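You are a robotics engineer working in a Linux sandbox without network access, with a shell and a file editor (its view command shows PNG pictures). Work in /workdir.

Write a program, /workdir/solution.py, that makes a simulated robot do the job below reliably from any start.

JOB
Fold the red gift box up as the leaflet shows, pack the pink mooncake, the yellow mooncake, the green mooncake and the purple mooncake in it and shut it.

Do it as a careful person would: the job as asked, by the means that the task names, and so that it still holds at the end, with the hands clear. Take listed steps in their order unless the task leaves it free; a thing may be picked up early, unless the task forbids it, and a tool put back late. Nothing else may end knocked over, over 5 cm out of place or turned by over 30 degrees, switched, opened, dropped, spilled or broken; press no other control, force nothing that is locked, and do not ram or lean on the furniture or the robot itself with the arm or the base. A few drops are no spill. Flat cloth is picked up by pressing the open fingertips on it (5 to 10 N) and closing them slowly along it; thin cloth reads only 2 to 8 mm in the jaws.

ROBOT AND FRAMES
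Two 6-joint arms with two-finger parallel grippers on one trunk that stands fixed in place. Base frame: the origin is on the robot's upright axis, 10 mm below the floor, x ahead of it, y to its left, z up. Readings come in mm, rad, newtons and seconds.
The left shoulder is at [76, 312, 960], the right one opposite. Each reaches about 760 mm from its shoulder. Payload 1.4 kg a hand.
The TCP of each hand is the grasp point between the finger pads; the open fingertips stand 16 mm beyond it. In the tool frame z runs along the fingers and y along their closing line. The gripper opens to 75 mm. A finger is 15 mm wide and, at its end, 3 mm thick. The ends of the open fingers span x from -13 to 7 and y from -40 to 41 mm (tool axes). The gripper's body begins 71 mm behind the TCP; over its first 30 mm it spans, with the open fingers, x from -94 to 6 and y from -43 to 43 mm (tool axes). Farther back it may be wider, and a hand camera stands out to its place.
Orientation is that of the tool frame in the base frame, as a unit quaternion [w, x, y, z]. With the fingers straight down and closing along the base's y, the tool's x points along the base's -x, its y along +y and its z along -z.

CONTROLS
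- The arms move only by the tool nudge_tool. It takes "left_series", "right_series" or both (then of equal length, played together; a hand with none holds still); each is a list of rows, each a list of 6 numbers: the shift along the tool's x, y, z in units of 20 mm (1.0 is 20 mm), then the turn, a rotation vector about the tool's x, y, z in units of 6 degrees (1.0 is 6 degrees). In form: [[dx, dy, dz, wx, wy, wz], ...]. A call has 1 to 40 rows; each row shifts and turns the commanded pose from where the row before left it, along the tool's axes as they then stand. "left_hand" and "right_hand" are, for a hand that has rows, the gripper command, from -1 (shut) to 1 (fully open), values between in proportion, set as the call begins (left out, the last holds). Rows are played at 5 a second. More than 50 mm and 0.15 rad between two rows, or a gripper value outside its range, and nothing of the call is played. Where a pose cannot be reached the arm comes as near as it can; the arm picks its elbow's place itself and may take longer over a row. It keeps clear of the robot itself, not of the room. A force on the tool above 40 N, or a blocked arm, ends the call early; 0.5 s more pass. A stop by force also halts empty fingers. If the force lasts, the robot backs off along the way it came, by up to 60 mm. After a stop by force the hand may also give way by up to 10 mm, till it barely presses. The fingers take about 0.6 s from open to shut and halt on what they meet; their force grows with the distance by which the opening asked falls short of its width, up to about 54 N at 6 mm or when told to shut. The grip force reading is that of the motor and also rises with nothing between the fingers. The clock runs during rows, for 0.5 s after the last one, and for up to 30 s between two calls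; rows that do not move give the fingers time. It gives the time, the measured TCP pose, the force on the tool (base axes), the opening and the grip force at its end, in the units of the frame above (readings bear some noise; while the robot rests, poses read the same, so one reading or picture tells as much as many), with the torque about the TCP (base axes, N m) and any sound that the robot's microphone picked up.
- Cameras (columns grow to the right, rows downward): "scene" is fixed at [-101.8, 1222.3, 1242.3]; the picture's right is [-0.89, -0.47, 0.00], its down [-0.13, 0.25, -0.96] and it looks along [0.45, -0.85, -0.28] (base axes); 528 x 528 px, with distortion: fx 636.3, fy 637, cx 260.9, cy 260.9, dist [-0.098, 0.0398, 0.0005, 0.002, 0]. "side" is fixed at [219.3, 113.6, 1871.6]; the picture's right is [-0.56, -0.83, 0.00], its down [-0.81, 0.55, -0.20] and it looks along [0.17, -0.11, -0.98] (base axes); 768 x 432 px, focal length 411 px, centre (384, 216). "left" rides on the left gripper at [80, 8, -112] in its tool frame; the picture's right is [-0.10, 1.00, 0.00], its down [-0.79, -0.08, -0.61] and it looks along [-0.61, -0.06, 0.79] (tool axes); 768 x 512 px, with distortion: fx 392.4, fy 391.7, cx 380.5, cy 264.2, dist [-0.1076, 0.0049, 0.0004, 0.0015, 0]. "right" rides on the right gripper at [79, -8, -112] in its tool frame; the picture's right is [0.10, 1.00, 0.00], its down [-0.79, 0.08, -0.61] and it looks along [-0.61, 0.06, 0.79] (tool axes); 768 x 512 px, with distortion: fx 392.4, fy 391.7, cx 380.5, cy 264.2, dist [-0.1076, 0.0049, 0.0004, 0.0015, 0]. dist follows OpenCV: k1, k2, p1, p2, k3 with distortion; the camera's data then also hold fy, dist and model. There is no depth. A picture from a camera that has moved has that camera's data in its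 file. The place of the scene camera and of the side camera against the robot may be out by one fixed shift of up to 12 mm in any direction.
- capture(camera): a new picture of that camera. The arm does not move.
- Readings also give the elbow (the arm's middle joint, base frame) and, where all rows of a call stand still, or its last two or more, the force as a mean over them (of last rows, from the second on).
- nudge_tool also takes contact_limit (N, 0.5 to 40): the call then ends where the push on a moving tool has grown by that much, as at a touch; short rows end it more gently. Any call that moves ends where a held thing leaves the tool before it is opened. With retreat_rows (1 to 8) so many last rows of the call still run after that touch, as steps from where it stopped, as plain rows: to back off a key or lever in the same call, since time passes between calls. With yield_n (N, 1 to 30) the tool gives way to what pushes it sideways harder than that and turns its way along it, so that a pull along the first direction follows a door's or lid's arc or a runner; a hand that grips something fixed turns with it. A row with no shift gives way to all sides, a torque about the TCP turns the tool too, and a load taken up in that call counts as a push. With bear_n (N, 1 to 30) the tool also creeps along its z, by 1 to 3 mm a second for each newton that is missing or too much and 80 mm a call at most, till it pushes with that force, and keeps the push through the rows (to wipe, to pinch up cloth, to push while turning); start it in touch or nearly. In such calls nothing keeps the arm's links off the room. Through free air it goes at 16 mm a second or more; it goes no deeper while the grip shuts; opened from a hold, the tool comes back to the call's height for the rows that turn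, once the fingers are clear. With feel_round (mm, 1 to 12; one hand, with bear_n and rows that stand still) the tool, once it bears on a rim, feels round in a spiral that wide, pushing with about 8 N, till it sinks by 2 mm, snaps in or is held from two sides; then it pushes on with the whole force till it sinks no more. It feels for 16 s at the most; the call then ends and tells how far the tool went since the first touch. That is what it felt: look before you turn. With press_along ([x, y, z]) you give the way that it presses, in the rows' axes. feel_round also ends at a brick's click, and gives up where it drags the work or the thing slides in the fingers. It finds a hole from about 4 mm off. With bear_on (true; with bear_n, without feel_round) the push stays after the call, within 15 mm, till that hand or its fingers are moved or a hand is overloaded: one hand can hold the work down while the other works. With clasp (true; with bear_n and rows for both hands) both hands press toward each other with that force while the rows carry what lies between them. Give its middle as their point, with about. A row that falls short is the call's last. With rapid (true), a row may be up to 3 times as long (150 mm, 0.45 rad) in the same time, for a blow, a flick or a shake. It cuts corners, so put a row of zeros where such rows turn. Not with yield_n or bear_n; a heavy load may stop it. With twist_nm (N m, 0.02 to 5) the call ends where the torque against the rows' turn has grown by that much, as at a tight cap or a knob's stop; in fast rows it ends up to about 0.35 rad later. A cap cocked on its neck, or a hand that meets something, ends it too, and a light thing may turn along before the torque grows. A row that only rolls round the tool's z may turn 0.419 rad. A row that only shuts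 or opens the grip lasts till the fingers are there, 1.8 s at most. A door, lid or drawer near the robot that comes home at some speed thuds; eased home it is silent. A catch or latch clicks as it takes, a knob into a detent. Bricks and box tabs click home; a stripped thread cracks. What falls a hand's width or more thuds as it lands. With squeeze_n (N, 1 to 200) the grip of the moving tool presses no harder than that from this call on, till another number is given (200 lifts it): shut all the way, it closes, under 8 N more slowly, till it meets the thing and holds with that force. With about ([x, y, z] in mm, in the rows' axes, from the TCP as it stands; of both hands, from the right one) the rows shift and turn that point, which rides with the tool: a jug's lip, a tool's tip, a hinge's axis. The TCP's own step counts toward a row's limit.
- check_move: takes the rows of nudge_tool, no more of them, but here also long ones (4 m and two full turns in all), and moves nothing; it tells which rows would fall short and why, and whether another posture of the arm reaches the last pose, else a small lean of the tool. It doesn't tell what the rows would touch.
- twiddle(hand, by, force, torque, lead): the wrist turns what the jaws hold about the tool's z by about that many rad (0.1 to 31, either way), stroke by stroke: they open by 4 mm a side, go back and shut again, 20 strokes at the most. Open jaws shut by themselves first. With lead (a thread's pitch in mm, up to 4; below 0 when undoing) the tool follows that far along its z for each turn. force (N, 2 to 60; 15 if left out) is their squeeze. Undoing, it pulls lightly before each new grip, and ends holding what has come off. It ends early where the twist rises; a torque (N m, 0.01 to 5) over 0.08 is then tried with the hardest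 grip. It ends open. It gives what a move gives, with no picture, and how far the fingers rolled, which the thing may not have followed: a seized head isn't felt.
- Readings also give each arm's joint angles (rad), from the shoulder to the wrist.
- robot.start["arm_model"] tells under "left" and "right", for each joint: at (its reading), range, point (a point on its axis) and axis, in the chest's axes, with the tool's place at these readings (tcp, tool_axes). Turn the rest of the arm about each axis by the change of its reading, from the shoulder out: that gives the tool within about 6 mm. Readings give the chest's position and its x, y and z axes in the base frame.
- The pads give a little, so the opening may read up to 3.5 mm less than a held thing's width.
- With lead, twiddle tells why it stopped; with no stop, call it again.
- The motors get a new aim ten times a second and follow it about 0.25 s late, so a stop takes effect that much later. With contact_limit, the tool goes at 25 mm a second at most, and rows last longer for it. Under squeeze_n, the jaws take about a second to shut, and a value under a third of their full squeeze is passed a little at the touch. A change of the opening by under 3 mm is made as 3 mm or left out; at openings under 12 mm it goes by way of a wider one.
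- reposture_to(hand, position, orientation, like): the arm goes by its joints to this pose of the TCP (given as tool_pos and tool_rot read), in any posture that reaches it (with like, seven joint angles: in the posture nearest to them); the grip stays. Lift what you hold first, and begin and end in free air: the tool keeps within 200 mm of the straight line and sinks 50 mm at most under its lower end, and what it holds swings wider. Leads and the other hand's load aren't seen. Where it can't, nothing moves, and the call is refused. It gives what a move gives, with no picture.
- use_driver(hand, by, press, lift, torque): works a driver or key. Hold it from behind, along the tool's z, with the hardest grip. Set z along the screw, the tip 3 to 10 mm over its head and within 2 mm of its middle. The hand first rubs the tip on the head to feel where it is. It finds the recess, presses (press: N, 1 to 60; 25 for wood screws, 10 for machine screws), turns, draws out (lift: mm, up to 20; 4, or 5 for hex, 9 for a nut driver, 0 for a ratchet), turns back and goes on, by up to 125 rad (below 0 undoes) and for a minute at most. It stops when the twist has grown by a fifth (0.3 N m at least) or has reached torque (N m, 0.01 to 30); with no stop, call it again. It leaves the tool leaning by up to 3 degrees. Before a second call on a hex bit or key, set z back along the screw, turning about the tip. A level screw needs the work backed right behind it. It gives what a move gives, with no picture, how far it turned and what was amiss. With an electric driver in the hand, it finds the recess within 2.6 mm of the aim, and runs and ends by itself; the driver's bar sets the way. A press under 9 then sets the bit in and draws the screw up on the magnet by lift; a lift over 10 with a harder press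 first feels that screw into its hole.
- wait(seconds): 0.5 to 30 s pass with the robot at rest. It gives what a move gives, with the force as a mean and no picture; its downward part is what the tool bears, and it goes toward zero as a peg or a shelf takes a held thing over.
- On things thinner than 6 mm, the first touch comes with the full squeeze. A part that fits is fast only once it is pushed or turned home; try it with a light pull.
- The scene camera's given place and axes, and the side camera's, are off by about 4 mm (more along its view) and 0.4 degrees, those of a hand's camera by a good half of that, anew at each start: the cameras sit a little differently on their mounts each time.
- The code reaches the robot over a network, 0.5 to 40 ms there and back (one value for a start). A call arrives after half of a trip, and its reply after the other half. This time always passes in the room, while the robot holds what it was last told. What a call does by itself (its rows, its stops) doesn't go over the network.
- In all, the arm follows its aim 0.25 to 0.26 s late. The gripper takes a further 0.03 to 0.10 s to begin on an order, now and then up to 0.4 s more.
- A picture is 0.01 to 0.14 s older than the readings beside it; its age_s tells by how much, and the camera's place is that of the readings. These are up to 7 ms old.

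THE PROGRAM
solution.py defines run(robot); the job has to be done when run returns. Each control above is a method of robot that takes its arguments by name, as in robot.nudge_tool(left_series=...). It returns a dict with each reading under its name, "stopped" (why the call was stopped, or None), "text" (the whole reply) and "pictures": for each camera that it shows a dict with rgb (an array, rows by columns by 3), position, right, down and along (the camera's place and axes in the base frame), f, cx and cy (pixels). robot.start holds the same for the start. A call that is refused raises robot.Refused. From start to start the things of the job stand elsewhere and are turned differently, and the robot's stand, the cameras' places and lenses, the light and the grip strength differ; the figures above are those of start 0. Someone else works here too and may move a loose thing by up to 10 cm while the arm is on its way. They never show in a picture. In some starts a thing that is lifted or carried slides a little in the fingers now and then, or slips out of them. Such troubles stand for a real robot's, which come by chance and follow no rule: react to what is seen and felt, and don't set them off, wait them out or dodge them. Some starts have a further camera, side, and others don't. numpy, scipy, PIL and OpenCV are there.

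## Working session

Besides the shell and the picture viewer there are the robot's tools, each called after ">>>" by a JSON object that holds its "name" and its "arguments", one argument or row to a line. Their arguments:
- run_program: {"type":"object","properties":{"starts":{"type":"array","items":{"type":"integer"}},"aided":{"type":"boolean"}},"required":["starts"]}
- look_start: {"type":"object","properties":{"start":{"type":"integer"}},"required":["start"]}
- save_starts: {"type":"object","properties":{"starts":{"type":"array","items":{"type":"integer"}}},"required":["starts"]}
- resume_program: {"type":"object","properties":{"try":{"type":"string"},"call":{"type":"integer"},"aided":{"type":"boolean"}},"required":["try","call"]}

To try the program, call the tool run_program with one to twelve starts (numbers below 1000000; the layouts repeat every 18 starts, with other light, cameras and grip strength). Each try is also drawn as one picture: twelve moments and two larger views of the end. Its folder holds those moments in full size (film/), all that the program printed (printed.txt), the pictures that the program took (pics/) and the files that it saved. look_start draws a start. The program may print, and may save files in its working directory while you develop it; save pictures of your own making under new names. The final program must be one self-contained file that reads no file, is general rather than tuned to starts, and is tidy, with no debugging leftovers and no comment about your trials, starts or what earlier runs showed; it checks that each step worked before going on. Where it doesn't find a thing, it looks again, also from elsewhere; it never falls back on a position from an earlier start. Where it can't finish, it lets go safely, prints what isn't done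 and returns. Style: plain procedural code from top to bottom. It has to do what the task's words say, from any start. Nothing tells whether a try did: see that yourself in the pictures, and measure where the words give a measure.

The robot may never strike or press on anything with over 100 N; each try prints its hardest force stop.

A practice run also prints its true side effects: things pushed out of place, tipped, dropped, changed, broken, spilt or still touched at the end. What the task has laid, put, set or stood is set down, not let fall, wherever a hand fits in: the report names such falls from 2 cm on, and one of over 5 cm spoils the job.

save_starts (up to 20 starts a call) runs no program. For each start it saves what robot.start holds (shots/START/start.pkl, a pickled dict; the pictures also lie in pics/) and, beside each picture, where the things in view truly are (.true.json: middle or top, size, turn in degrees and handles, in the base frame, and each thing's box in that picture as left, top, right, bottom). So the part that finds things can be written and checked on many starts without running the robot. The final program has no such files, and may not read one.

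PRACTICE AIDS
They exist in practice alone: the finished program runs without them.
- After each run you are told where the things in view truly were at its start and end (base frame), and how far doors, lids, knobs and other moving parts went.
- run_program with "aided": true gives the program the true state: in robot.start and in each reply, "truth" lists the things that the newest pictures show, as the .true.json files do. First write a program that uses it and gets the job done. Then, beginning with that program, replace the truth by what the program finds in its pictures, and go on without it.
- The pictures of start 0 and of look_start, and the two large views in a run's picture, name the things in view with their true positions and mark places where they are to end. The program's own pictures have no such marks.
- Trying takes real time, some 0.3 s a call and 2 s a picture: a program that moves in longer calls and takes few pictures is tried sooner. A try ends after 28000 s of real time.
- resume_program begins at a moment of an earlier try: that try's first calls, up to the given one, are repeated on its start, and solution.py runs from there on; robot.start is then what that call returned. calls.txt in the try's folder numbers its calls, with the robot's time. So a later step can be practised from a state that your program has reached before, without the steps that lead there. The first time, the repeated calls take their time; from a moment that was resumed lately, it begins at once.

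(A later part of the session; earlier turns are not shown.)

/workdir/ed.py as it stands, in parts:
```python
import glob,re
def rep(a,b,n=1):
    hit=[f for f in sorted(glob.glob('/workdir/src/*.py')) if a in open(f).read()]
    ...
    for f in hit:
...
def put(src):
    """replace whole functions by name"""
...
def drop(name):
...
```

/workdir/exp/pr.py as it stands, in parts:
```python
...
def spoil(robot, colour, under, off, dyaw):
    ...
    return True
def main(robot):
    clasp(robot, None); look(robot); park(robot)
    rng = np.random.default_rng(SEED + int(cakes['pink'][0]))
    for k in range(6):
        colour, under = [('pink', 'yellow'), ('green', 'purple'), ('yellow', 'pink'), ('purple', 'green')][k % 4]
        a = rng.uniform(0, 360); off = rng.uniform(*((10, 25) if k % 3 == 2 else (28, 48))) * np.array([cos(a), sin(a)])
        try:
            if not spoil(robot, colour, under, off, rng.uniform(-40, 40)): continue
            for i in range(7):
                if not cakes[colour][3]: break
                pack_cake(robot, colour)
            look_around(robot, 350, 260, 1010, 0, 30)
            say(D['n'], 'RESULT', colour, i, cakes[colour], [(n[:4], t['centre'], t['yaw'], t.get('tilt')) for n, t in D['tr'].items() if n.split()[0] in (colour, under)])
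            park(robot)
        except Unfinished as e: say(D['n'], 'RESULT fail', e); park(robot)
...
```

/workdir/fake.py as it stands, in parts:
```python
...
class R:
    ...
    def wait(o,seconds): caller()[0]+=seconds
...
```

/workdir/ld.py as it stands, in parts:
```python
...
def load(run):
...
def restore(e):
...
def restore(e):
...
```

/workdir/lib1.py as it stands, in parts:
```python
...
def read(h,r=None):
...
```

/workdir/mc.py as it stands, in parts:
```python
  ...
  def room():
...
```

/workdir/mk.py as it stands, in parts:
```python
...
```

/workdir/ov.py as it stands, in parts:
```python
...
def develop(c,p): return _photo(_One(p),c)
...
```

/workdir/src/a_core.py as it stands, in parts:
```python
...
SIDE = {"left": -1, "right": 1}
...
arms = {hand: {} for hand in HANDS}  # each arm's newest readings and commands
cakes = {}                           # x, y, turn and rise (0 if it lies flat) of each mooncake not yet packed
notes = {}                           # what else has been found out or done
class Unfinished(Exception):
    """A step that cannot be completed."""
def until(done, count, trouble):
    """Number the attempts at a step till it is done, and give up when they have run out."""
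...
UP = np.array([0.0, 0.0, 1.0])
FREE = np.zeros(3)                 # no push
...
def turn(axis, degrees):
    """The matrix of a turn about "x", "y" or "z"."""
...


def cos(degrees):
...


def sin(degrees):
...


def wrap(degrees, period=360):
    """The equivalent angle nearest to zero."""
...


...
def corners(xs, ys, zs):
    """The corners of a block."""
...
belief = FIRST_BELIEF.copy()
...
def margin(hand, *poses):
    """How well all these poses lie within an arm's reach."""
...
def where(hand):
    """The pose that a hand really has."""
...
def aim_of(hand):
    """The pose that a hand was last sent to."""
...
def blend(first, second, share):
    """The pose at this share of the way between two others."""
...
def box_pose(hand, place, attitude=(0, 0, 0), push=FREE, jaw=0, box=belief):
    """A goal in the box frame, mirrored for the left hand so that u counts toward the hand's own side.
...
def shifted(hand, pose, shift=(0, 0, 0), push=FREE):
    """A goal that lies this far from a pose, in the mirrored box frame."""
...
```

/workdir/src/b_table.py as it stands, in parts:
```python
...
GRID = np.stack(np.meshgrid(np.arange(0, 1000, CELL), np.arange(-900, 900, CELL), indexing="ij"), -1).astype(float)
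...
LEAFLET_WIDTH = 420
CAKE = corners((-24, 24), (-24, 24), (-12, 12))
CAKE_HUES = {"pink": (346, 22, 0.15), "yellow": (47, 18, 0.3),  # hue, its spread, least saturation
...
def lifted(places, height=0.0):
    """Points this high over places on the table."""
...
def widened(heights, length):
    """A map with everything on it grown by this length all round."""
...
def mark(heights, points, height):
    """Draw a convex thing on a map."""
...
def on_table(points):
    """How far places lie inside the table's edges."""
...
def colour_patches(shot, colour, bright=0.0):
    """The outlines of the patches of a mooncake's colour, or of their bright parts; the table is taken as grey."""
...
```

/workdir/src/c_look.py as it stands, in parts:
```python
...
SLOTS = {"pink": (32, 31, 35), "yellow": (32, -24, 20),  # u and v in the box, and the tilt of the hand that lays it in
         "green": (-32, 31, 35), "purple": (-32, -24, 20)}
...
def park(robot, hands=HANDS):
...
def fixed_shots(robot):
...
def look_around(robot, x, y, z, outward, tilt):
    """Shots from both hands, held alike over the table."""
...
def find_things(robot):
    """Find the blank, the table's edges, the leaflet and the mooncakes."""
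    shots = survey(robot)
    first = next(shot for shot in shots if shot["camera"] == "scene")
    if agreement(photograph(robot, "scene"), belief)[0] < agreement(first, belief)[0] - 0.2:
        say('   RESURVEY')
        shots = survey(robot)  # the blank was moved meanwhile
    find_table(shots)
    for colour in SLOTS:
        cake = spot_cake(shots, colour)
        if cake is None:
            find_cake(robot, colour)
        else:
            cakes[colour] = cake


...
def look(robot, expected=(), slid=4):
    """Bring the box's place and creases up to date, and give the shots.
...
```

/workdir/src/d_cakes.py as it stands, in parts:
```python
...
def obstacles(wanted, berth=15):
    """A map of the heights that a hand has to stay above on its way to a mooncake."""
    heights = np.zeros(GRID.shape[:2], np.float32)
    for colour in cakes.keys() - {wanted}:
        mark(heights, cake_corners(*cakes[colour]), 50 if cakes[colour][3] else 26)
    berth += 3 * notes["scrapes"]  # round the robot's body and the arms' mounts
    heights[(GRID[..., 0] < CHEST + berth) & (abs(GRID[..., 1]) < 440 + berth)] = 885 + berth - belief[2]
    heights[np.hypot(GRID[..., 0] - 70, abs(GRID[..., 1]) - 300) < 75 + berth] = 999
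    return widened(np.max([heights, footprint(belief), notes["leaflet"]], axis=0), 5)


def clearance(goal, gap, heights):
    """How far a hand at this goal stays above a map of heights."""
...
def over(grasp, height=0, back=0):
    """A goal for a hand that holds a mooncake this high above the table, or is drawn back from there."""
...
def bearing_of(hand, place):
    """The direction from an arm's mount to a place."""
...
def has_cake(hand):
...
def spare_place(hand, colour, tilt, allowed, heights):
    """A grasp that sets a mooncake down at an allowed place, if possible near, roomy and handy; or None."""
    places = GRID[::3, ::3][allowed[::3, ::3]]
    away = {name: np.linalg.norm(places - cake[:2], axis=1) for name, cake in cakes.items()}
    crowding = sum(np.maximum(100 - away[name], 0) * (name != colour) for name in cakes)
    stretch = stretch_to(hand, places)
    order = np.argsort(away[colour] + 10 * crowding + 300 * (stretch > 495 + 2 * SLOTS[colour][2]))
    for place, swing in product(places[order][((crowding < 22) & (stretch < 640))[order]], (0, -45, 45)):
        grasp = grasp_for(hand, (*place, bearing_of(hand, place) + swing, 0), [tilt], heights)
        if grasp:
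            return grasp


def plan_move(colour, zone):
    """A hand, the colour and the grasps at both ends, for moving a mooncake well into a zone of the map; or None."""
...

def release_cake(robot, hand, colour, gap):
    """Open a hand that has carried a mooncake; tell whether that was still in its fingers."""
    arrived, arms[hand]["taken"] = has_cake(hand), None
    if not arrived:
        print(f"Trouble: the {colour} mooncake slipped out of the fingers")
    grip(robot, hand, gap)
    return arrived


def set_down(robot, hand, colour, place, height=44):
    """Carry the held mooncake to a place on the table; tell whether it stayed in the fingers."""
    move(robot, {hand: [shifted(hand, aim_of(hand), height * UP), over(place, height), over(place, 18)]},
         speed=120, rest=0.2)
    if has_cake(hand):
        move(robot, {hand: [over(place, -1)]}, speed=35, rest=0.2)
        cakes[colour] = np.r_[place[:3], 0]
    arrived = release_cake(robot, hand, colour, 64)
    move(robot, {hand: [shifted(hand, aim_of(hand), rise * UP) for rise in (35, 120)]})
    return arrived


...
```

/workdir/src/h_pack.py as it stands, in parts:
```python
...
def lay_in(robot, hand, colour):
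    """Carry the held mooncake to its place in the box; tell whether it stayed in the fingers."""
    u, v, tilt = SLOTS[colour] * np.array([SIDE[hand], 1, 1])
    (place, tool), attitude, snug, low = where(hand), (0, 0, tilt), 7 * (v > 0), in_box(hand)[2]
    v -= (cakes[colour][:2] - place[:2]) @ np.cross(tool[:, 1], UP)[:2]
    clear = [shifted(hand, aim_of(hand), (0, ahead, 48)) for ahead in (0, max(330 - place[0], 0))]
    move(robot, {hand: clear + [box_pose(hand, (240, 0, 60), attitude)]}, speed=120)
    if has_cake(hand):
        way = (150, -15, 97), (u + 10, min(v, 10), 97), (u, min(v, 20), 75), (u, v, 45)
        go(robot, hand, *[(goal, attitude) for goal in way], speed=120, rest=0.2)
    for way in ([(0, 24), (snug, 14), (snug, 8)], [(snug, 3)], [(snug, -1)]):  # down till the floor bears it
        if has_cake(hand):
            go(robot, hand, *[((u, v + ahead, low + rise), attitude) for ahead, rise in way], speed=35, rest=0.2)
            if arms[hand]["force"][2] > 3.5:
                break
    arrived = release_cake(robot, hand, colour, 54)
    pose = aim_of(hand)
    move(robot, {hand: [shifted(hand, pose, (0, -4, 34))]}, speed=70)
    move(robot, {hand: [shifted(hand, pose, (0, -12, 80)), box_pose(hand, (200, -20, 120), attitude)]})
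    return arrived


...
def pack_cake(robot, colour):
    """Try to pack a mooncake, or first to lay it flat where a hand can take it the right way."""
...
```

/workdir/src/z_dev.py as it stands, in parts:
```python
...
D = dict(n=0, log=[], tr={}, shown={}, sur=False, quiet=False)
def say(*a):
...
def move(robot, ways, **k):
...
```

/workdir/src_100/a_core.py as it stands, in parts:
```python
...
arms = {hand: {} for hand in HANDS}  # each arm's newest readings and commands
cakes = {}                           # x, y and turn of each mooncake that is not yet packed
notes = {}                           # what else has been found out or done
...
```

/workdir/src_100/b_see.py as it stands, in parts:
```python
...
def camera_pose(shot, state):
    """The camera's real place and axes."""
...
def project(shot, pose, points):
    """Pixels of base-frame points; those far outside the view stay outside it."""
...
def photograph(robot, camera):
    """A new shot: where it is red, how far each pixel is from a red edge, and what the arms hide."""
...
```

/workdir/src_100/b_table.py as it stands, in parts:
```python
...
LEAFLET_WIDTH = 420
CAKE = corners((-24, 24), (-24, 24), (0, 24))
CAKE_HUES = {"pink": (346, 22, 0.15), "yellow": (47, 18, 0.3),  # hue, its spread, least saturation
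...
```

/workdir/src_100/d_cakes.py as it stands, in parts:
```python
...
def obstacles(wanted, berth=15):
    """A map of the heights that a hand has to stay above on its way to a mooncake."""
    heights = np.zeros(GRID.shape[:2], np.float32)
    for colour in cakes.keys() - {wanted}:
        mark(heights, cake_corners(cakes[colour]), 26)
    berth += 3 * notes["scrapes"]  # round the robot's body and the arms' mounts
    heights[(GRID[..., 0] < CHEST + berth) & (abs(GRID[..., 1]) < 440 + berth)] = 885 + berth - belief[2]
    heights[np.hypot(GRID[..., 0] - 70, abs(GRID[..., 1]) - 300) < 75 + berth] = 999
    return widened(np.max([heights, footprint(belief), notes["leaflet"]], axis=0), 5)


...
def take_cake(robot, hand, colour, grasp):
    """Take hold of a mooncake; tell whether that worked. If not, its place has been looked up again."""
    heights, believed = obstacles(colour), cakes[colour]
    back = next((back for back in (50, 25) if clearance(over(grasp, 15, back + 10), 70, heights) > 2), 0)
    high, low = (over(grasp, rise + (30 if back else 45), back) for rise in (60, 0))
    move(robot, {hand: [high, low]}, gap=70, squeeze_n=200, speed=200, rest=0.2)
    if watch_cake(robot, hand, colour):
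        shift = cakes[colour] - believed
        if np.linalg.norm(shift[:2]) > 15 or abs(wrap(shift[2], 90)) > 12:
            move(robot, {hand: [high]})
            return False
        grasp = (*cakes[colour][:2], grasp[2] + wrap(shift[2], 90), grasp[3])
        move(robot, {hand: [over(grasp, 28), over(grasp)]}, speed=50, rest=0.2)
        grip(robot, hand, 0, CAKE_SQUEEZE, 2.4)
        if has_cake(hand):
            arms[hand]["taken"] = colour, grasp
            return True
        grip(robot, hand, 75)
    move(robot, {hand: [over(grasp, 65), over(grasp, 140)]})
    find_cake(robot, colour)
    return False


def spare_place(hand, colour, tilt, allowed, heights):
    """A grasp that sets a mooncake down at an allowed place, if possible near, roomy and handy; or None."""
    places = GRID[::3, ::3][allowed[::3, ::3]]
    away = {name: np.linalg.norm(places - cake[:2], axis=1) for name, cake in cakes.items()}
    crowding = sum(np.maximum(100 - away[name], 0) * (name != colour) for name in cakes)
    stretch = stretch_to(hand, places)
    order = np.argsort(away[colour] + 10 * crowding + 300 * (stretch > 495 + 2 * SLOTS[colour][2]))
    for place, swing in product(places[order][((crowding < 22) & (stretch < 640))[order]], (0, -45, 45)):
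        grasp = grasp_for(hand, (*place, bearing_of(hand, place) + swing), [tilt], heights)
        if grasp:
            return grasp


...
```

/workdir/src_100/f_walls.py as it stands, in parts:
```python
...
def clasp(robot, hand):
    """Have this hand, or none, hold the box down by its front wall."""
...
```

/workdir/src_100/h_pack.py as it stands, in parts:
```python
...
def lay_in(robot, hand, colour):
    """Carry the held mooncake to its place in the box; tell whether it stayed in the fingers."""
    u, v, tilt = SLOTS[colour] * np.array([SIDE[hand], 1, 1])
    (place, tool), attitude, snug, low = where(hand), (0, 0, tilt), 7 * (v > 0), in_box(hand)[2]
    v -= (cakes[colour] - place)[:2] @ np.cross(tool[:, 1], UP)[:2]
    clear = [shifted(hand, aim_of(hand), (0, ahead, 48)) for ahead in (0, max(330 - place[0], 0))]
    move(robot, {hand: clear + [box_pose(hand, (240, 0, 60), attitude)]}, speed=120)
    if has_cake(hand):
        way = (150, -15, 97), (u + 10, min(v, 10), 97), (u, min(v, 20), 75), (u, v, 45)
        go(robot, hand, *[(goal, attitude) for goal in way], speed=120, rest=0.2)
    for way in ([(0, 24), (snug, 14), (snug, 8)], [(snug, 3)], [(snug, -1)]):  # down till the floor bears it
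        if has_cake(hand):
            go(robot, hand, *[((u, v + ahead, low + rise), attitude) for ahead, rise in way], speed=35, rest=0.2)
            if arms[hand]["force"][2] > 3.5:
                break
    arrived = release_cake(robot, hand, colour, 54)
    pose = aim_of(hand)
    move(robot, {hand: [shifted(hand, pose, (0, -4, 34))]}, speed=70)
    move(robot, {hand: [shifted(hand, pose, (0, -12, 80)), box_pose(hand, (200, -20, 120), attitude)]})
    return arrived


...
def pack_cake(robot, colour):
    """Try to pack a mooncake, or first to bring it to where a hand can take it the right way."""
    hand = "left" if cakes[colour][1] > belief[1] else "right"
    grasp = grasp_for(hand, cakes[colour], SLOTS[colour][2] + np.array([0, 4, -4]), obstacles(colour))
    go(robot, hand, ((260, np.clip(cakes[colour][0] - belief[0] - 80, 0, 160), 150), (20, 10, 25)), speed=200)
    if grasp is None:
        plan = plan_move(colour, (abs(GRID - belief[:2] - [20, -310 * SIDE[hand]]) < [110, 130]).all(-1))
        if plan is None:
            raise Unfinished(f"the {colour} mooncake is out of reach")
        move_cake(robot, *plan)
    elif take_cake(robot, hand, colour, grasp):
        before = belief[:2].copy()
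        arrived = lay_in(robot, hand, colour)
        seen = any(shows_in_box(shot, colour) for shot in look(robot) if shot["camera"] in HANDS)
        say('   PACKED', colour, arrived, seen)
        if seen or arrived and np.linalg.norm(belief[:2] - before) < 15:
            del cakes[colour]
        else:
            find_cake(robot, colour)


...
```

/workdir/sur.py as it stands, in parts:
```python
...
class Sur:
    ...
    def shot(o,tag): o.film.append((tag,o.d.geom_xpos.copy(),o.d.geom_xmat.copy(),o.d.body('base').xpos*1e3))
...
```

```bash
cd /workdir && cp src/z_dev.py /tmp/z_dev.py && cp src_100/*.py src/ && cp /tmp/z_dev.py src/z_dev.py && python3 - <<'E'
from ed import *
rep('# x, y and turn of each mooncake that is not yet packed','# x, y, turn and lean of each mooncake that is not yet packed')
rep('CAKE = corners((-24, 24), (-24, 24), (0, 24))','CAKE = corners((-24, 24), (-24, 24), (-12, 12))')
put('''
def cake_corners(x, y, yaw, lean=0):
    points = CAKE @ turn("y", -lean) @ turn("z", -yaw)
    return points + [x, y, belief[2] - points[:, 2].min()]

def sightings(shot, colour, tipped):
    """Each way in which a mooncake, or else its lit top, would look like a patch; with its blur in mm."""
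    pose, found = camera_pose(shot, belief), []
    places = GRID[(on_table(GRID) > 0) & (notes["leaflet"] < 40) & (np.linalg.norm(GRID, axis=-1) < 900)]
    ways = np.array([cos(np.arange(0, 360, 15)), sin(np.arange(0, 360, 15))])
    guesses = list(product(range(0, 180, 45), (-30, 30, 90))) if tipped else [[10], [40], [70]]

    def misses(cake, part, extent):
        apart = (project(shot, pose, cake_corners(*cake)[part]) @ ways).max(0) - extent
        return apart - np.clip(apart.mean(), -1.5, 1.5)

    for bright, part in ((0, slice(None)), (0.7, slice(1, None, 2))):
        pixels = project(shot, pose, lifted(places, 12 + CAKE[part, 2].mean()))
        for outline in colour_patches(shot, colour, bright):
            extent = (outline @ ways).max(0)
            size, middle = extent.mean(), (outline.min(0) + outline.max(0)) / 2
            place = places[np.linalg.norm(pixels - middle, axis=1).argmin()]
            if np.abs(misses([*place, 0], part, extent)).max() < 0.6 * size:
                fits = [least_squares(misses, [*place, *guess], args=(part, extent), max_nfev=15) for guess in guesses]
                best = min(fits, key=lambda result: result.cost)
                lean = best.x[3] if tipped and abs(best.x[3]) > 15 else 0
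                if tipped: say('      fit', colour, shot['camera'], bright, best.x, 'size %.0f std %.2f' % (size, best.fun.std()))
                if best.fun.std() < (0.4 + 0.035 * size) * (1 + bool(lean)) and abs(best.fun.mean()) < 0.05 * size:
                    found.append((np.r_[best.x[:3], lean], 28 / size * (1 + bright + best.fun.std())))
        if found:
            break
    return found

def spot_cake(shots, colour, tipped=False):
    """A mooncake, flat unless it may be tipped, as most shots show it, from the sharpest of them; or None."""
    seen = [sighting for shot in shots for sighting in sightings(shot, colour, tipped)]
    if seen:
        groups = [[other for other in seen if np.linalg.norm((other[0] - cake)[:2]) < 35] for cake, _ in seen]
        group = max(groups, key=lambda group: sum(1 / blur for _, blur in group))
        return min(group, key=lambda sighting: sighting[1])[0]

def find_cake(robot, colour):
    """Look for a mooncake all over the table."""
    views = (350, 260, 1010, 0, 30), (300, 380, 980, 25, 10), (330, 200, 1040, -35, 10), (230, 430, 960, 0, 0)
    for tipped, view in product((False, True), views):
        cake = spot_cake(look_around(robot, *view) + fixed_shots(robot), colour, tipped)
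        if cake is not None:
            say('   FOUND', colour, tipped, cake)
            cakes[colour] = cake
            return
    raise Unfinished(f"the {colour} mooncake was not found")

def grasp_for(hand, cake, tilts, heights, slant=0):
    """The first grasp with which a hand gets round a mooncake, by two upright sides; or None."""
    yaws = cake[2] + np.arange(0, 360, 180 if cake[3] else 90)
    for tilt, yaw in product(tilts, sorted(yaws, key=lambda yaw: abs(wrap(yaw - bearing_of(hand, cake))))[:3]):
        grasp = (*cake[:2], yaw + slant, tilt)
        if margin(hand, over(grasp)) > 0.02 and clearance(over(grasp), 70, heights) > 2:
            return grasp

def watch_cake(robot, hand, colour):
    """Follow a mooncake with a hand's camera till it lies still; tell whether it is in view."""
    for _ in range(8):
        before, shots = cakes[colour], [photograph(robot, hand)]
        cake = spot_cake(shots, colour, tipped=bool(before[3]))
        if cake is None:
            cake = spot_cake(shots, colour, tipped=not before[3])
        say('   spot', colour, cake if cake is None else cake - cakes[colour])
        if cake is None:
            return False
        cakes[colour] = cake
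        if np.linalg.norm((cake - before)[:2]) < 2:
            break
        robot.wait(seconds=0.5)
    return True

def set_down(robot, hand, colour, place, height=44):
    """Carry the held mooncake to a place on the table; tell whether it stayed in the fingers."""
    way = way_round(hand, colour, shifted(hand, aim_of(hand), height * UP), over(place, height))
    move(robot, {hand: way + [over(place, 18)]}, speed=120, rest=0.2)
    if has_cake(hand):
        move(robot, {hand: [over(place, -1)]}, speed=35, rest=0.2)
        cakes[colour] = np.r_[place[:3], 90 * round(cakes[colour][3] / 120)]
    arrived = release_cake(robot, hand, colour, 64)
    move(robot, {hand: [shifted(hand, aim_of(hand), rise * UP) for rise in (35, 120)]})
    return arrived
''')
rep('''def release_cake(''','''def way_round(hand, colour, start, end):
    """Goals from one to another by which a held mooncake passes over none of the rest, where there is room."""
    heights, (middle, tool) = widened(obstacles(colour), 15), blend(start, end, 0.5)

    def cost(shift):
        track = np.vstack([np.linspace(middle + shift, goal[0], 20) for goal in (start, end)])[:, :2]
        gaps = [np.linalg.norm(track - cakes[other][:2], axis=1).min() for other in cakes.keys() - {colour}]
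        return np.linalg.norm(shift) / 20 - min(gaps + [66])

    for shift in sorted(product(range(-120, 121, 20), range(-120, 121, 20), [0]), key=cost):
        via = middle + shift, tool, FREE
        poses = [blend(via, goal, share) for goal in (start, end) for share in (0, 0.4)]
        if not any(shift) or (on_table(via[0][:2]) > 30 and min(clearance(pose, 48, heights) for pose in poses) > 2
                              and margin(hand, *poses) > 0.02):
            say('   VIA', shift, '%.0f -> %.0f' % (cost((0, 0, 0)), cost(shift)))
            return [start, via, end]


def release_cake(''')
rep('''        mark(heights, cake_corners(cakes[colour]), 26)''','''        mark(heights, cake_corners(*cakes[colour]), 50 if cakes[colour][3] else 26)''')
rep('(*place, bearing_of(hand, place) + swing), [tilt], heights)','(*place, bearing_of(hand, place) + swing, 0), [tilt], heights)')
rep('''        if np.linalg.norm(shift[:2]) > 15 or abs(wrap(shift[2], 90)) > 12:
            move(robot, {hand: [high]})
            return False
        grasp = (*cakes[colour][:2], grasp[2] + wrap(shift[2], 90), grasp[3])''','''        swing = wrap(cakes[colour][2] - believed[2] - 90 * round((grasp[2] - believed[2]) / 90), 180 if cakes[colour][3] else 90)
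        if np.linalg.norm(shift[:2]) > 15 or abs(swing) > 12:
            move(robot, {hand: [high]})
            return False
        grasp = (*cakes[colour][:2], grasp[2] + swing, grasp[3])''')
rep('''        swing = wrap(cakes[colour][2] - believed[2] - 90 * round((grasp[2] - believed[2]) / 90), 180 if cakes[colour][3] else 90)
        if np.linalg.norm(shift[:2]) > 15 or abs(swing) > 12:''','''        swing = wrap(shift[2], 180 if believed[3] else 90)
        if np.linalg.norm(shift[:2]) > 15 or abs(swing) > 12 or bool(cakes[colour][3]) != bool(believed[3]):''')
rep('v -= (cakes[colour] - place)[:2] @','v -= (cakes[colour][:2] - place[:2]) @')
rep('''    clear = [shifted(hand, aim_of(hand), (0, ahead, 48)) for ahead in (0, max(330 - place[0], 0))]
    move(robot, {hand: clear + [box_pose(hand, (240, 0, 60), attitude)]}, speed=120)''','''    raised, clear = (shifted(hand, aim_of(hand), (0, ahead, 48)) for ahead in (0, max(330 - place[0], 0)))
    move(robot, {hand: [raised] + way_round(hand, colour, clear, box_pose(hand, (240, 0, 60), attitude))}, speed=120)''')
rep('''    if grasp is None:
        plan = plan_move(colour, (abs(GRID - belief[:2] - [20, -310 * SIDE[hand]]) < [110, 130]).all(-1))
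        if plan is None:
''','''    if grasp is None or 0 < abs(cakes[colour][3]) < 60:
        plan = plan_move(colour, (abs(GRID - belief[:2] - [20, -310 * SIDE[hand]]) < [110, 130]).all(-1))
        if plan is None:
            find_cake(robot, colour)
''')
rep('"""Try to pack a mooncake, or first to bring it to where a hand can take it the right way."""','"""Try to pack a mooncake, or first to set it down freely where a hand can take it the right way."""')
E
python3 ed.py on_table blend widened; cat ld.py
cat > tp.py <<'E'
from ov import *
L=load(sys.argv[1])
D['sur']=True
for a in sys.argv[2:]:
    n,c=a.split(':');i=[k for k,e in enumerate(L) if e['n']==int(n)][0]
    restore([e for e in L[:i] if 'left_tool_pos' in e][-1])
    S=[develop(k,p) for k,p in L[i]['pictures'].items()]
    t=[t for e in L[:i+1] for t in e.get('truth') or [] if t['name'].startswith(c)][-1]
    print(a,S[0]['camera'],'true',t['centre'],t['yaw'],t.get('tilt'),spot_cake(S,c),spot_cake(S,c,True))
E
python3 tp.py 101 348:pink 369:pink 461:green 462:green 466:green 471:green 476:green 512:yellow 540:purple 332:pink
```

```text
def on_table(points):
    """How far places lie inside the table's edges."""
    inward, offsets = notes["edges"]
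    return (points[..., :2] @ inward.T - offsets).min(-1)
def blend(first, second, share):
    """The pose at this share of the way between two others."""
    return first[0] + (second[0] - first[0]) * share, first[1] @ rot(unrot(first[1].T @ second[1]) * share)
def widened(heights, length):
    """A map with everything on it grown by this length all round."""
    return cv2.dilate(heights, np.ones([2 * length // CELL + 1] * 2))
import pickle,glob,sys,time
exec(''.join(open(f).read() for f in sorted(glob.glob('/workdir/src/*.py'))))
def load(run):
    L=pickle.load(open(glob.glob(f'/workdir/runs/{run}*')[0]+'/log.pkl','rb'))
    for e in L:
        for p in e.get('pictures',{}).values(): p['rgb']=cv2.imdecode(p['rgb'],1)
    return L
def restore(e):
    b,c,a,D['n'],D['tr'],nt=pickle.loads(e['saved']);belief[:]=b;covariance[:]=c;arms.update(a)
    _notes(nt)
    if 'left_tool_pos' in e: take_readings(e)
def restore(e):
    b,c,a,D['n'],D['tr'],nt=pickle.loads(e['saved']);belief[:62]=b[:62];covariance[:62,:62]=c[:62,:62];arms.update(a)
    _notes(nt)
    if 'left_tool_pos' in e: take_readings(e)
def shots_of(d):
    S,sv=pickle.load(open(d+'/shots.pkl','rb'));restore(dict(saved=sv))
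    for s in S: s['rgb']=cv2.imdecode(s['rgb'],1);s['hidden']=cv2.imdecode(s['hidden'],0);s['red']=np.uint8(redness(s['rgb'])>.3)
    return S
short=_short
      fit pink right 0 [ 442.6 -339.1   73.9   69.2] size 51 std 3.56
348:pink right true [447.0, -335.0, 775.0] 150.0 33 None [ 442.6 -339.1   73.9   69.2]
      fit pink right 0 [ 443.1 -339.2   73.8   69.2] size 51 std 3.60
369:pink right true [447.0, -335.0, 775.0] 150.0 33 None [ 443.1 -339.2   73.8   69.2]
461:green left true [389.0, 316.0, 772.0] -60.0 90 None None
462:green right true [389.0, 316.0, 772.0] -60.0 90 None None
466:green right true [389.0, 316.0, 772.0] -60.0 90 None None
471:green side true [389.0, 316.0, 772.0] -60.0 90 None NoneTraceback (most recent call last):
  File "/workdir/tp.py", line 9, in <module>
    print(a,S[0]['camera'],'true',t['centre'],t['yaw'],t.get('tilt'),spot_cake(S,c),spot_cake(S,c,True))
            ~^^^
IndexError: list index out of range
```

```bash
cd /workdir && python3 tp.py 101 461:green 463:green 465:green 469:green 470:green 473:green 474:green 475:green 512:yellow 540:purple 332:pink 2>&1 | cut -c1-150; cat > tq.py <<'E'
from ov import *
L=load(sys.argv[1]);ims=[]
for a in sys.argv[2:]:
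    n,c=a.split(':');i=[k for k,e in enumerate(L) if e['n']==int(n)][0]
    restore([e for e in L[:i] if 'left_tool_pos' in e][-1])
    s=[develop(k,p) for k,p in L[i]['pictures'].items()][0]
    im=s['rgb'][...,::-1].copy()
    for o in colour_patches(s,c): cv2.polylines(im,[o],True,(255,0,0),1)
    ims.append(cv2.resize(im,(640,427)))
cv2.imwrite('v/m.png',np.hstack(ims))
E
python3 tq.py 101 348:pink 461:green 473:green
```

```text
461:green left true [389.0, 316.0, 772.0] -60.0 90 None None
463:green side true [389.0, 316.0, 772.0] -60.0 90 None None
      fit green left 0 [393.7 321.  119.6  89.8] size 32 std 0.59
465:green left true [389.0, 316.0, 772.0] -60.0 90 None [393.7 321.  119.6  89.8]
469:green left true [389.0, 316.0, 772.0] -60.0 90 None None
      fit green right 0 [394.3 319.  123.9  89.4] size 18 std 0.33
470:green right true [389.0, 316.0, 772.0] -60.0 90 None [394.3 319.  123.9  89.4]
473:green left true [389.0, 316.0, 772.0] -60.0 90 None None
474:green right true [389.0, 316.0, 772.0] -60.0 90 None None
475:green side true [389.0, 316.0, 772.0] -60.0 90 None None
      fit yellow right 0 [ 451.8 -322.6   25.6   36.6] size 65 std 1.31
512:yellow right true [442.0, -324.0, 784.0] -154.0 0 None [ 451.8 -322.6   25.6   36.6]
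      fit purple left 0 [490.2 332.5  65.   14.4] size 56 std 1.30
540:purple left true [490.0, 331.0, 760.0] -25.0 0 [491.4 334.7  64.8   0. ] [490.2 332.5  65.    0. ]
      fit pink right 0 [ 550.8 -316.    -2.1    5.7] size 57 std 0.86
332:pink right true [557.0, -316.0, 760.0] 177.0 0 [ 553.5 -315.9   87.8    0. ] [ 550.8 -316.    -2.1    0. ]
```

View /workdir/v/m.png

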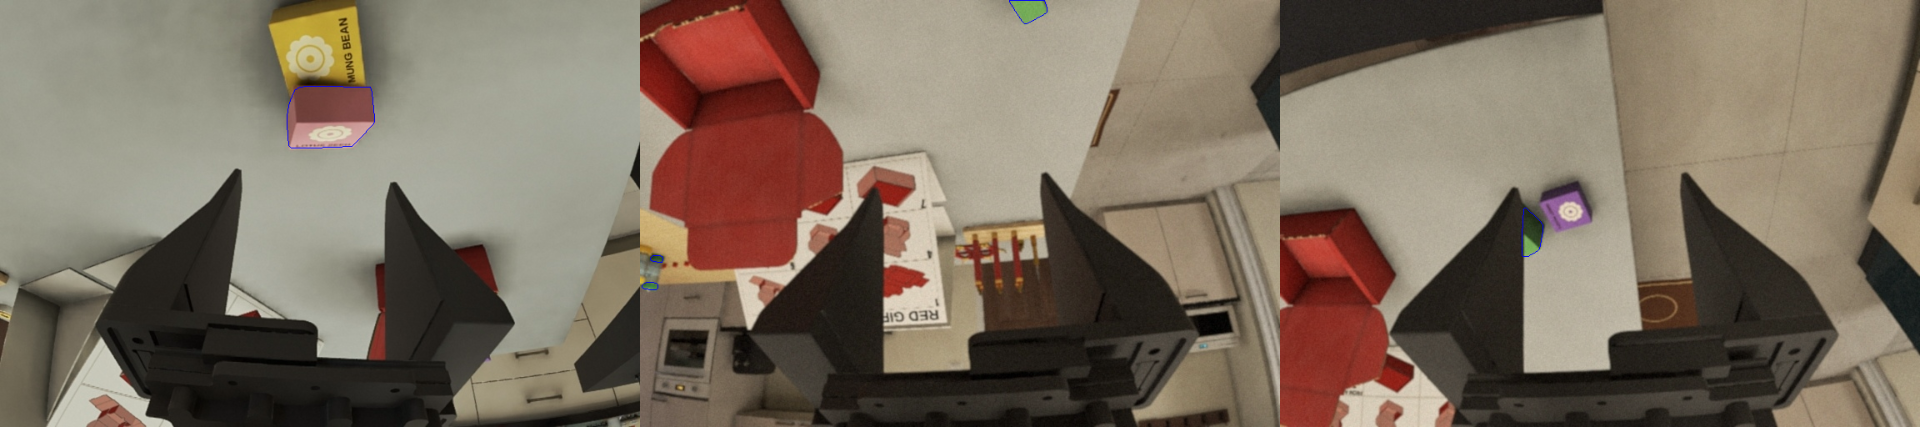

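```bash
cd /workdir && python3 - <<'E'
from ed import *
rep('''        cake = spot_cake(shots, colour, tipped=bool(before[3]))
        if cake is None:
            cake = spot_cake(shots, colour, tipped=not before[3])''','''        cake = spot_cake(shots, colour)
        if cake is None:
            cake = spot_cake(shots, colour, tipped=True)''')
rep('np.r_[place[:3], 90 * round(cakes[colour][3] / 120)]','np.r_[place[:3], 0]')
rep('0 < abs(cakes[colour][3]) < 60','0 < abs(cakes[colour][3]) < 80')
rep('lean = best.x[3] if tipped and abs(best.x[3]) > 15 else 0','lean = wrap(best.x[3], 180) if tipped and abs(sin(best.x[3])) > 0.3 else 0')
E
python3 - <<'E'
s=open('/workdir/exp/pr.py').read()
s=s[:s.index('def main')]+'''def main(robot):
    clasp(robot, None); look(robot); park(robot)
    rng = np.random.default_rng(SEED)
    for colour, under in [('pink', 'yellow'), ('green', 'purple')]:
        a = rng.uniform(0, 360); off = rng.uniform(28, 44) * np.array([cos(a), sin(a)])
        try:
            spoil(robot, colour, under, off, rng.uniform(-40, 40))
            for c in (colour, under):
                for i in until(lambda: c not in cakes, 9, 'no'): pack_cake(robot, c)
                say(D['n'], 'RESULT', c, i, [(n[:4], t['centre'], t['yaw'], t.get('tilt')) for n, t in D['tr'].items() if n.split()[0] in (colour, under)])
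            park(robot)
        except Unfinished as e: say(D['n'], 'RESULT fail', e); park(robot)
SEED = 1
'''
open('/workdir/exp/pr.py','w').write(s)
E
python3 mk.py pr 097_start300 322
```

```text
(no output)
```

>>> {"name": "resume_program", "arguments": {
  "try": "097_start300",
  "call": 322,
  "aided": true
}}

```text
start 300: the program ran to its end; ended at 836 s after 169 calls; force stops 0; side effects: none; picture: runs/102_start300/film.png
truly, at the start (base frame, mm): red gift box middle [325.0, -49.0, 749.0], turned -95.0 degrees; pink mooncake middle [542.0, -263.0, 760.0], turned -159.0 degrees; red gift box inside top [329.0, -49.0, 751.0], turned -95.0 degrees; yellow mooncake middle [437.0, -266.0, 760.0], turned -117.0 degrees; green mooncake middle [521.0, 348.0, 760.0], turned -92.0 degrees; purple mooncake middle [374.0, 293.0, 760.0], turned -5.0 degrees; red gift box left wall top middle [339.0, 100.0, 749.0], turned to 0.0 degrees (shut 90.0, open 0.0); red gift box left inner wall middle [342.0, 132.0, 749.0], turned to 0.0 degrees (shut 90.0, open 0.0); red gift box left outer wall middle [336.0, 68.0, 749.0], turned to 0.0 degrees (shut 90.0, open 0.0); red gift box left front ear middle [245.0, 72.0, 749.0], turned to -0.0 degrees (shut 90.0, open 0.0); red gift box left back ear middle [427.0, 55.0, 749.0], turned to 0.0 degrees (shut 90.0, open 0.0); red gift box right outer wall middle [314.0, -166.0, 749.0], turned to 0.0 degrees (shut 90.0, open 0.0); red gift box front wall middle [233.0, -40.0, 749.0], turned to 0.0 degrees (shut 90.0, open 0.0); red gift box right wall top middle [311.0, -198.0, 749.0], turned to 0.0 degrees (shut 90.0, open 0.0); red gift box right inner wall middle [308.0, -230.0, 749.0],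 turned to 0.0 degrees (shut 90.0, open 0.0); red gift box right front ear middle [223.0, -153.0, 749.0], turned to -0.0 degrees (shut 90.0, open 0.0)
truly, at the end (base frame, mm): red gift box middle [417.0, -5.0, 749.0], turned -89.0 degrees; pink mooncake middle [456.0, -35.0, 763.0], turned -179.0 degrees; red gift box inside top [421.0, -5.0, 751.0], turned -89.0 degrees; yellow mooncake middle [400.0, -37.0, 763.0], turned -89.0 degrees; green mooncake middle [455.0, 25.0, 763.0], turned -89.0 degrees; purple mooncake middle [392.0, 25.0, 763.0], turned 2.0 degrees; red gift box right front ear middle [382.0, -91.0, 777.0], turned to 89.6 degrees (shut 90.0, open 0.0); red gift box right wall top middle [418.0, -90.0, 808.0], turned to 80.0 degrees (shut 90.0, open 0.0); red gift box left wall top middle [416.0, 80.0, 808.0], turned to 80.2 degrees (shut 90.0, open 0.0); red gift box right outer wall middle [418.0, -94.0, 778.0], turned to 89.6 degrees (shut 90.0, open 0.0); red gift box right lid wing middle [496.0, -102.0, 870.0], turned to 12.8 degrees (shut 90.0, open 0.0); red gift box right inner wall middle [418.0, -87.0, 780.0], turned to 99.2 degrees (shut 90.0, open 0.0); red gift box left outer wall middle [416.0, 83.0, 778.0], turned to 89.6 degrees (shut 90.0, open 0.0); red gift box left lid wing middle [497.0, 95.0, 869.0], turned to 0.4 degrees (shut 90.0, open 0.0); red gift box left inner wall middle [416.0, 76.0, 780.0], turned to 98.9 degrees (shut 90.0, open 0.0); red gift box right back ear middle [454.0, -90.0, 777.0], turned to 89.6 degrees (shut 90.0, open 0.0)
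truly, parts that move: red gift box left wall top turns from 90 (shut) to 0 (open) degrees: 0 at the start, 0 to 80.2 on the way, 80.2 at the end; red gift box left inner wall turns from 90 (shut) to 0 (open) degrees: 0 at the start, 0 to 98.9 on the way, 98.9 at the end; red gift box left outer wall turns from 90 (shut) to 0 (open) degrees: 0 at the start, 0 to 89.6 on the way, 89.6 at the end; red gift box left front ear turns from 90 (shut) to 0 (open) degrees: -0 at the start, -0 to 89.6 on the way, 89.6 at the end; red gift box left back ear turns from 90 (shut) to 0 (open) degrees: 0 at the start, 0 to 89.6 on the way, 89.6 at the end; red gift box right outer wall turns from 90 (shut) to 0 (open) degrees: 0 at the start, 0 to 89.6 on the way, 89.6 at the end; red gift box front wall turns from 90 (shut) to 0 (open) degrees: 0 at the start, 0 to 89.2 on the way, 89.2 at the end; red gift box right wall top turns from 90 (shut) to 0 (open) degrees: 0 at the start, 0 to 80 on the way, 80 at the end
```

```bash
cd /workdir && cat > pk <<'E'
#!/bin/bash
grep -hv "look_ar\| park\|stand_b\|clasp\|LOOK\|pack_ca\|END" runs/$1*/out.txt | sed 's/e([^)]*)F([^)]*)//g; s/  */ /g; s/=80 PM.*\[(/[(/' | cut -c1-170
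E
chmod +x pk; ./pk 102
```

```text
324 grip l (45,) (49 -69 24) g44.4/0 
331 take_ca r(309 105 78)g70.2/0 
 spot pink [ 0. -0.8 -0.8 0. ]
333 take_ca r(310 133 7)g70.2/0 
334 grip r (0, 4, 2.4) (312 136 8) g47.6/7 
335 spoil r(369 -29 51)g47.6/7 PM=389,-375,797/139t1 
336 grip r (70,) (369 -31 49) g69.7/0 PM=381,-371,772/137t36 
337 spoil r(370 -28 147)g69.7/0 
 FOUND pink False [ 390.8 -373.6 52.2 0. ]
345 SPOILT pink [-43.1 -3.2] [('pink', [381.0, -371.0, 772.0], 137.0, 36), ('yell', [435.0, -375.0, 760.0], -102.0, 0)]
347 take_ca r(395 -61 69)g69.7/0 
 fit pink right 0 [ 381.3 -371.4 137.6 36.1] size 55 std 0.98
 spot pink [-9.6 2.2 85.4 36.1]
 fit pink right 0 [ 379.2 -370.6 137.3 35.4] size 55 std 0.98
 spot pink [-2. 0.8 -0.3 -0.7]
 fit pink right 0 [ 379.2 -370.8 -42.6 -35.5] size 56 std 0.85
 spot pink [ -0. -0.2 -179.9 -70.8]
353 take_ca r(395 -61 129)g69.7/0 
356 take_ca r(343 -62 78)g69.7/0 
 fit pink right 0 [ 389.4 -377.5 -42.4 -22. ] size 60 std 0.90
 spot pink [10.2 -6.8 0.2 13.5]
 fit pink right 0 [ 379.3 -370.6 137.5 39.7] size 61 std 0.71
 spot pink [-10.1 6.9 180. 61.7]
 fit pink right 0 [ 379.2 -370.5 137.6 40. ] size 61 std 0.71
 spot pink [-0.1 0.1 0.1 0.3]
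362 take_ca r(362 -41 7)g69.7/0 
363 grip r (0, 4, 2.4) (361 -41 4) g47.6/8 
 VIA (0, 0, 0) -60 -> -60
364 set_dow r(330 -72 25)g47.6/7 PM=346,-328,791/-96t37 
365 set_dow r(330 -72 6)g47.6/7 PM=346,-328,772/-96t36 
366 grip r (64,) (329 -70 3) g63.7/0 PM=347,-323,760/-97 
367 set_dow r(329 -72 126)g63.7/0 
370 take_ca r(358 -75 78)g69.7/0 
 spot pink [ 2. 6.9 -0.6 0. ]
 spot pink [-1.4 0.6 -0.5 0. ]
374 take_ca r(322 -72 7)g69.7/0 
375 grip r (0, 4, 2.4) (321 -69 5) g47.6/7 
 VIA (0, 0, 0) -66 -> -66
376 lay_in r(240 0 60)g47.6/8 PM=420,-243,812/-178t1 
377 lay_in r(32 28 45)g47.6/7 PM=445,-39,796/-179t1 
378 lay_in r(32 35 13)g47.6/7 PM=455,-36,770/-179t1 
379 lay_in r(32 35 8)g47.6/7 PM=455,-35,764/-179t1 
380 lay_in r(32 35 4)g47.6/7 RGB=417,-5,749/-89 
381 grip r (54,) (31 37 5) g53.6/0 
382 lay_in r(32 30 38)g53.6/0 
383 lay_in r(200 -20 120)g53.6/0 
 PACKED pink True True
387 RESULT pink 2 [('pink', [456.0, -35.0, 763.0], -179.0, 0), ('yell', [435.0, -374.0, 760.0], -103.0, 0)]
389 take_ca r(366 -10 85)g69.9/0 
 spot yellow [ 1.5 1.6 -0.4 0. ]
 spot yellow [-2.3 0.4 88.6 0. ]
 spot yellow [0. 0. 0. 0.]
395 take_ca r(367 6 8)g69.9/0 
396 grip r (0, 4, 2.4) (367 8 8) g47.6/8 YM=436,-372,760/-104 
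 VIA (0, 0, 0) -66 -> -66
397 lay_in r(240 0 60)g47.6/7 YM=422,-244,809/-89t1 
398 lay_in r(32 -25 45)g47.6/7 YM=399,-38,796/-89 
399 lay_in r(32 -25 16)g47.6/7 YM=401,-37,768/-89 
400 lay_in r(32 -25 11)g47.6/7 YM=400,-37,763/-89 
401 lay_in r(32 -25 7)g47.6/7 
402 grip r (54,) (31 -21 9) g53.6/0 
403 lay_in r(32 -29 41)g53.6/0 
404 lay_in r(200 -20 120)g53.6/0 
 PACKED yellow True True
408 RESULT yellow 0 [('pink', [456.0, -35.0, 763.0], -179.0, 0), ('yell', [400.0, -37.0, 763.0], -89.0, 0)]
410 take_ca l(359 80 78)g69.9/0 
 spot green [-6.1 -2.2 -1.6 0. ]
 spot green [ -3.3 -1. -89.8 0. ]
 spot green [-0.1 -0. 89.9 0. ]
416 take_ca l(355 99 7)g69.9/0 
417 grip l (0, 4, 2.4) (355 96 5) g47.6/7 
418 spoil l(369 -11 51)g47.6/8 GM=406,361,801/-84t1 
419 grip l (70,) (371 -14 51) g69.7/0 GM=417,364,772/-89t40 
420 spoil l(369 -11 147)g69.7/0 
 fit green left 0.7 [413.4 368.7 -1.9 26.3] size 30 std 1.71
 FOUND green True [413.4 368.7 -1.9 26.3]
440 SPOILT green [ 31.3 -10.5] [('gree', [417.0, 364.0, 772.0], -89.0, 40), ('purp', [370.0, 372.0, 760.0], 14.0, 0)]
442 take_ca l(374 -14 87)g69.7/0 
 fit green left 0 [418.2 365.6 180.7 -40.6] size 49 std 0.51
 spot green [ 4.9 -3. 182.6 -66.9]
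 fit green left 0 [416.5 365.2 180.6 -40.9] size 49 std 0.52
 spot green [-1.8 -0.4 -0.1 -0.3]
446 take_ca l(370 2 9)g69.7/0 
447 grip l (0, 4, 2.4) (371 0 7) g47.6/7 
 VIA (0, 0, 0) -40 -> -40
448 set_dow l(334 50 27)g47.6/8 GM=465,325,791/-85t39 
449 set_dow l(334 50 8)g47.6/8 GM=466,325,773/-85t39 
450 grip l (64,) (334 48 6) g63.7/0 GM=460,325,760/-85 
451 set_dow l(334 50 128)g63.7/0 
454 take_ca l(332 18 78)g69.7/0 
 spot green [-2.3 -1.8 90.6 0. ]
 spot green [-3.6 -0.1 0.1 0. ]
 spot green [ 0.1 -0. -90.1 0. ]
460 take_ca l(332 41 7)g69.7/0 
461 grip l (0, 4, 2.4) (333 38 4) g47.6/7 
 VIA (0, 0, 0) -66 -> -66
462 lay_in l(240 0 60)g47.6/8 GM=421,230,813/-89 
463 lay_in l(32 23 45)g47.6/7 GM=448,29,797/-89t1 
464 lay_in l(32 30 12)g47.6/7 GM=453,26,763/-90t1 
465 lay_in l(32 30 7)g47.6/8 
466 lay_in l(32 30 3)g47.6/7 
467 grip l (54,) (33 27 7) g53.6/0 
468 lay_in l(32 25 37)g53.6/0 
469 lay_in l(200 -20 120)g53.6/0 
 PACKED green True True
473 RESULT green 1 [('gree', [455.0, 25.0, 763.0], -89.0, 0), ('purp', [370.0, 372.0, 760.0], 14.0, 0)]
475 take_ca l(376 -58 85)g69.9/0 
 spot purple [-1.3 1.5 -0. 0. ]
477 take_ca l(381 -43 8)g69.9/0 
478 grip l (0, 4, 2.4) (381 -46 5) g47.6/7 
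 VIA (0, 0, 0) -66 -> -66
479 lay_in l(240 0 60)g47.6/7 PM=414,232,810/2 
480 lay_in l(32 -30 45)g47.6/8 PM=391,26,797/2 
481 lay_in l(32 -30 13)g47.6/7 PM=391,26,767/2 
482 lay_in l(32 -30 8)g47.6/6 PM=392,25,763/2 
483 lay_in l(32 -30 4)g47.6/7 
484 grip l (54,) (34 -30 8) g53.6/0 
485 lay_in l(32 -34 38)g53.6/0 
486 lay_in l(200 -20 120)g53.6/0 
 PACKED purple True True
490 RESULT purple 0 [('gree', [455.0, 25.0, 763.0], -89.0, 0), ('purp', [392.0, 25.0, 763.0], 2.0, 0)]
```

```bash
cd /workdir && cat > tw.py <<'E'
from ld import *
import re
d=sys.argv[1]
L=pickle.load(open(d+'/log.pkl','rb'));E={e['n']:e for e in L}
T=open(d+'/out.txt').read().split('\n');out=[]
def say(*a):
    if a[0]=='   VIA': out.append('%s%s'%(a[1][:2],a[2].replace(' ','')) if a[2]!='-66 -> -66' else '.')
for i,l in enumerate(T):
    m=re.match(r'(\d+) grip (\w) \(0, 4, 2.4.*g4[3-9]',l)
    if not m: continue
    n=int(m.group(1));hand={'l':'left','r':'right'}[m.group(2)]
    restore(E[n+1]);colour=arms[hand]['taken'][0];end=shifted(hand,aim_of(hand),26*UP)
    restore(E[n]);t=time.process_time()
    if 'lay_in' in T[i+1]:
        way_round(hand,colour,shifted(hand,aim_of(hand),(0,max(330-where(hand)[0][0],0),48)),box_pose(hand,(240,0,60),(0,0,SLOTS[colour][2])));k='L'
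    else: way_round(hand,colour,shifted(hand,aim_of(hand),44*UP),end);k='S'
    if out[-1]!='.': out[-1]=k+colour[:2]+out[-1]+' %.1fs'%(time.process_time()-t)
print(d[-8:],*out)
E
ls -d runs/097_* runs/092_* | xargs -P 4 -n 1 python3 tw.py 2>&1 | cut -c1-250
```

```text
Traceback (most recent call last):
  File "/workdir/tw.py", line 17, in <module>
    if out[-1]!='.': out[-1]=k+colour[:2]+out[-1]+' %.1fs'%(time.process_time()-t)
       ~~~^^^^
IndexError: list index out of range
Traceback (most recent call last):
  File "/workdir/tw.py", line 17, in <module>
    if out[-1]!='.': out[-1]=k+colour[:2]+out[-1]+' %.1fs'%(time.process_time()-t)
       ~~~^^^^
IndexError: list index out of range
Traceback (most recent call last):
  File "/workdir/tw.py", line 17, in <module>
    if out[-1]!='.': out[-1]=k+colour[:2]+out[-1]+' %.1fs'%(time.process_time()-t)
       ~~~^^^^
IndexError: list index out of range
Traceback (most recent call last):
  File "/workdir/tw.py", line 17, in <module>
    if out[-1]!='.': out[-1]=k+colour[:2]+out[-1]+' %.1fs'%(time.process_time()-t)
       ~~~^^^^
IndexError: list index out of range
Traceback (most recent call last):
  File "/workdir/tw.py", line 17, in <module>
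    if out[-1]!='.': out[-1]=k+colour[:2]+out[-1]+' %.1fs'%(time.process_time()-t)
       ~~~^^^^
IndexError: list index out of range
Traceback (most recent call last):
  File "/workdir/tw.py", line 17, in <module>
    if out[-1]!='.': out[-1]=k+colour[:2]+out[-1]+' %.1fs'%(time.process_time()-t)
       ~~~^^^^
IndexError: list index out of range
Traceback (most recent call last):
  File "/workdir/tw.py", line 17, in <module>
    if out[-1]!='.': out[-1]=k+colour[:2]+out[-1]+' %.1fs'%(time.process_time()-t)
       ~~~^^^^
IndexError: list index out of range
Traceback (most recent call last):
  File "/workdir/tw.py", line 17, in <module>
    if out[-1]!='.': out[-1]=k+colour[:2]+out[-1]+' %.1fs'%(time.process_time()-t)
       ~~~^^^^
IndexError: list index out of range
Traceback (most recent call last):
  File "/workdir/tw.py", line 17, in <module>
    if out[-1]!='.': out[-1]=k+colour[:2]+out[-1]+' %.1fs'%(time.process_time()-t)
       ~~~^^^^
IndexError: list index out of range
Traceback (most recent call last):
  File "/workdir/tw.py", line 17, in <module>
    if out[-1]!='.': out[-1]=k+colour[:2]+out[-1]+' %.1fs'%(time.process_time()-t)
       ~~~^^^^
IndexError: list index out of range
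Traceback (most recent call last):
  File "/workdir/tw.py", line 17, in <module>
    if out[-1]!='.': out[-1]=k+colour[:2]+out[-1]+' %.1fs'%(time.process_time()-t)
       ~~~^^^^
IndexError: list index out of range
Traceback (most recent call last):
  File "/workdir/tw.py", line 17, in <module>
    if out[-1]!='.': out[-1]=k+colour[:2]+out[-1]+' %.1fs'%(time.process_time()-t)
       ~~~^^^^
IndexError: list index out of range
Traceback (most recent call last):
  File "/workdir/tw.py", line 17, in <module>
    if out[-1]!='.': out[-1]=k+colour[:2]+out[-1]+' %.1fs'%(time.process_time()-t)
       ~~~^^^^
IndexError: list index out of range
Traceback (most recent call last):
  File "/workdir/tw.py", line 17, in <module>
    if out[-1]!='.': out[-1]=k+colour[:2]+out[-1]+' %.1fs'%(time.process_time()-t)
       ~~~^^^^
IndexError: list index out of range
Traceback (most recent call last):
  File "/workdir/tw.py", line 17, in <module>
    if out[-1]!='.': out[-1]=k+colour[:2]+out[-1]+' %.1fs'%(time.process_time()-t)
       ~~~^^^^
IndexError: list index out of range
Traceback (most recent call last):
  File "/workdir/tw.py", line 17, in <module>
    if out[-1]!='.': out[-1]=k+colour[:2]+out[-1]+' %.1fs'%(time.process_time()-t)
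       ~~~^^^^
IndexError: list index out of range
Traceback (most recent call last):
  File "/workdir/tw.py", line 17, in <module>
    if out[-1]!='.': out[-1]=k+colour[:2]+out[-1]+' %.1fs'%(time.process_time()-t)
       ~~~^^^^
IndexError: list index out of range
Traceback (most recent call last):
  File "/workdir/tw.py", line 17, in <module>
    if out[-1]!='.': out[-1]=k+colour[:2]+out[-1]+' %.1fs'%(time.process_time()-t)
       ~~~^^^^
IndexError: list index out of range
Traceback (most recent call last):
  File "/workdir/tw.py", line 17, in <module>
    if out[-1]!='.': out[-1]=k+colour[:2]+out[-1]+' %.1fs'%(time.process_time()-t)
       ~~~^^^^
IndexError: list index out of range
Traceback (most recent call last):
  File "/workdir/tw.py", line 17, in <module>
    if out[-1]!='.': out[-1]=k+colour[:2]+out[-1]+' %.1fs'%(time.process_time()-t)
       ~~~^^^^
IndexError: list index out of range
Traceback (most recent call last):
  File "/workdir/tw.py", line 17, in <module>
    if out[-1]!='.': out[-1]=k+colour[:2]+out[-1]+' %.1fs'%(time.process_time()-t)
       ~~~^^^^
IndexError: list index out of range
Traceback (most recent call last):
  File "/workdir/tw.py", line 17, in <module>
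    if out[-1]!='.': out[-1]=k+colour[:2]+out[-1]+' %.1fs'%(time.process_time()-t)
       ~~~^^^^
IndexError: list index out of range
```

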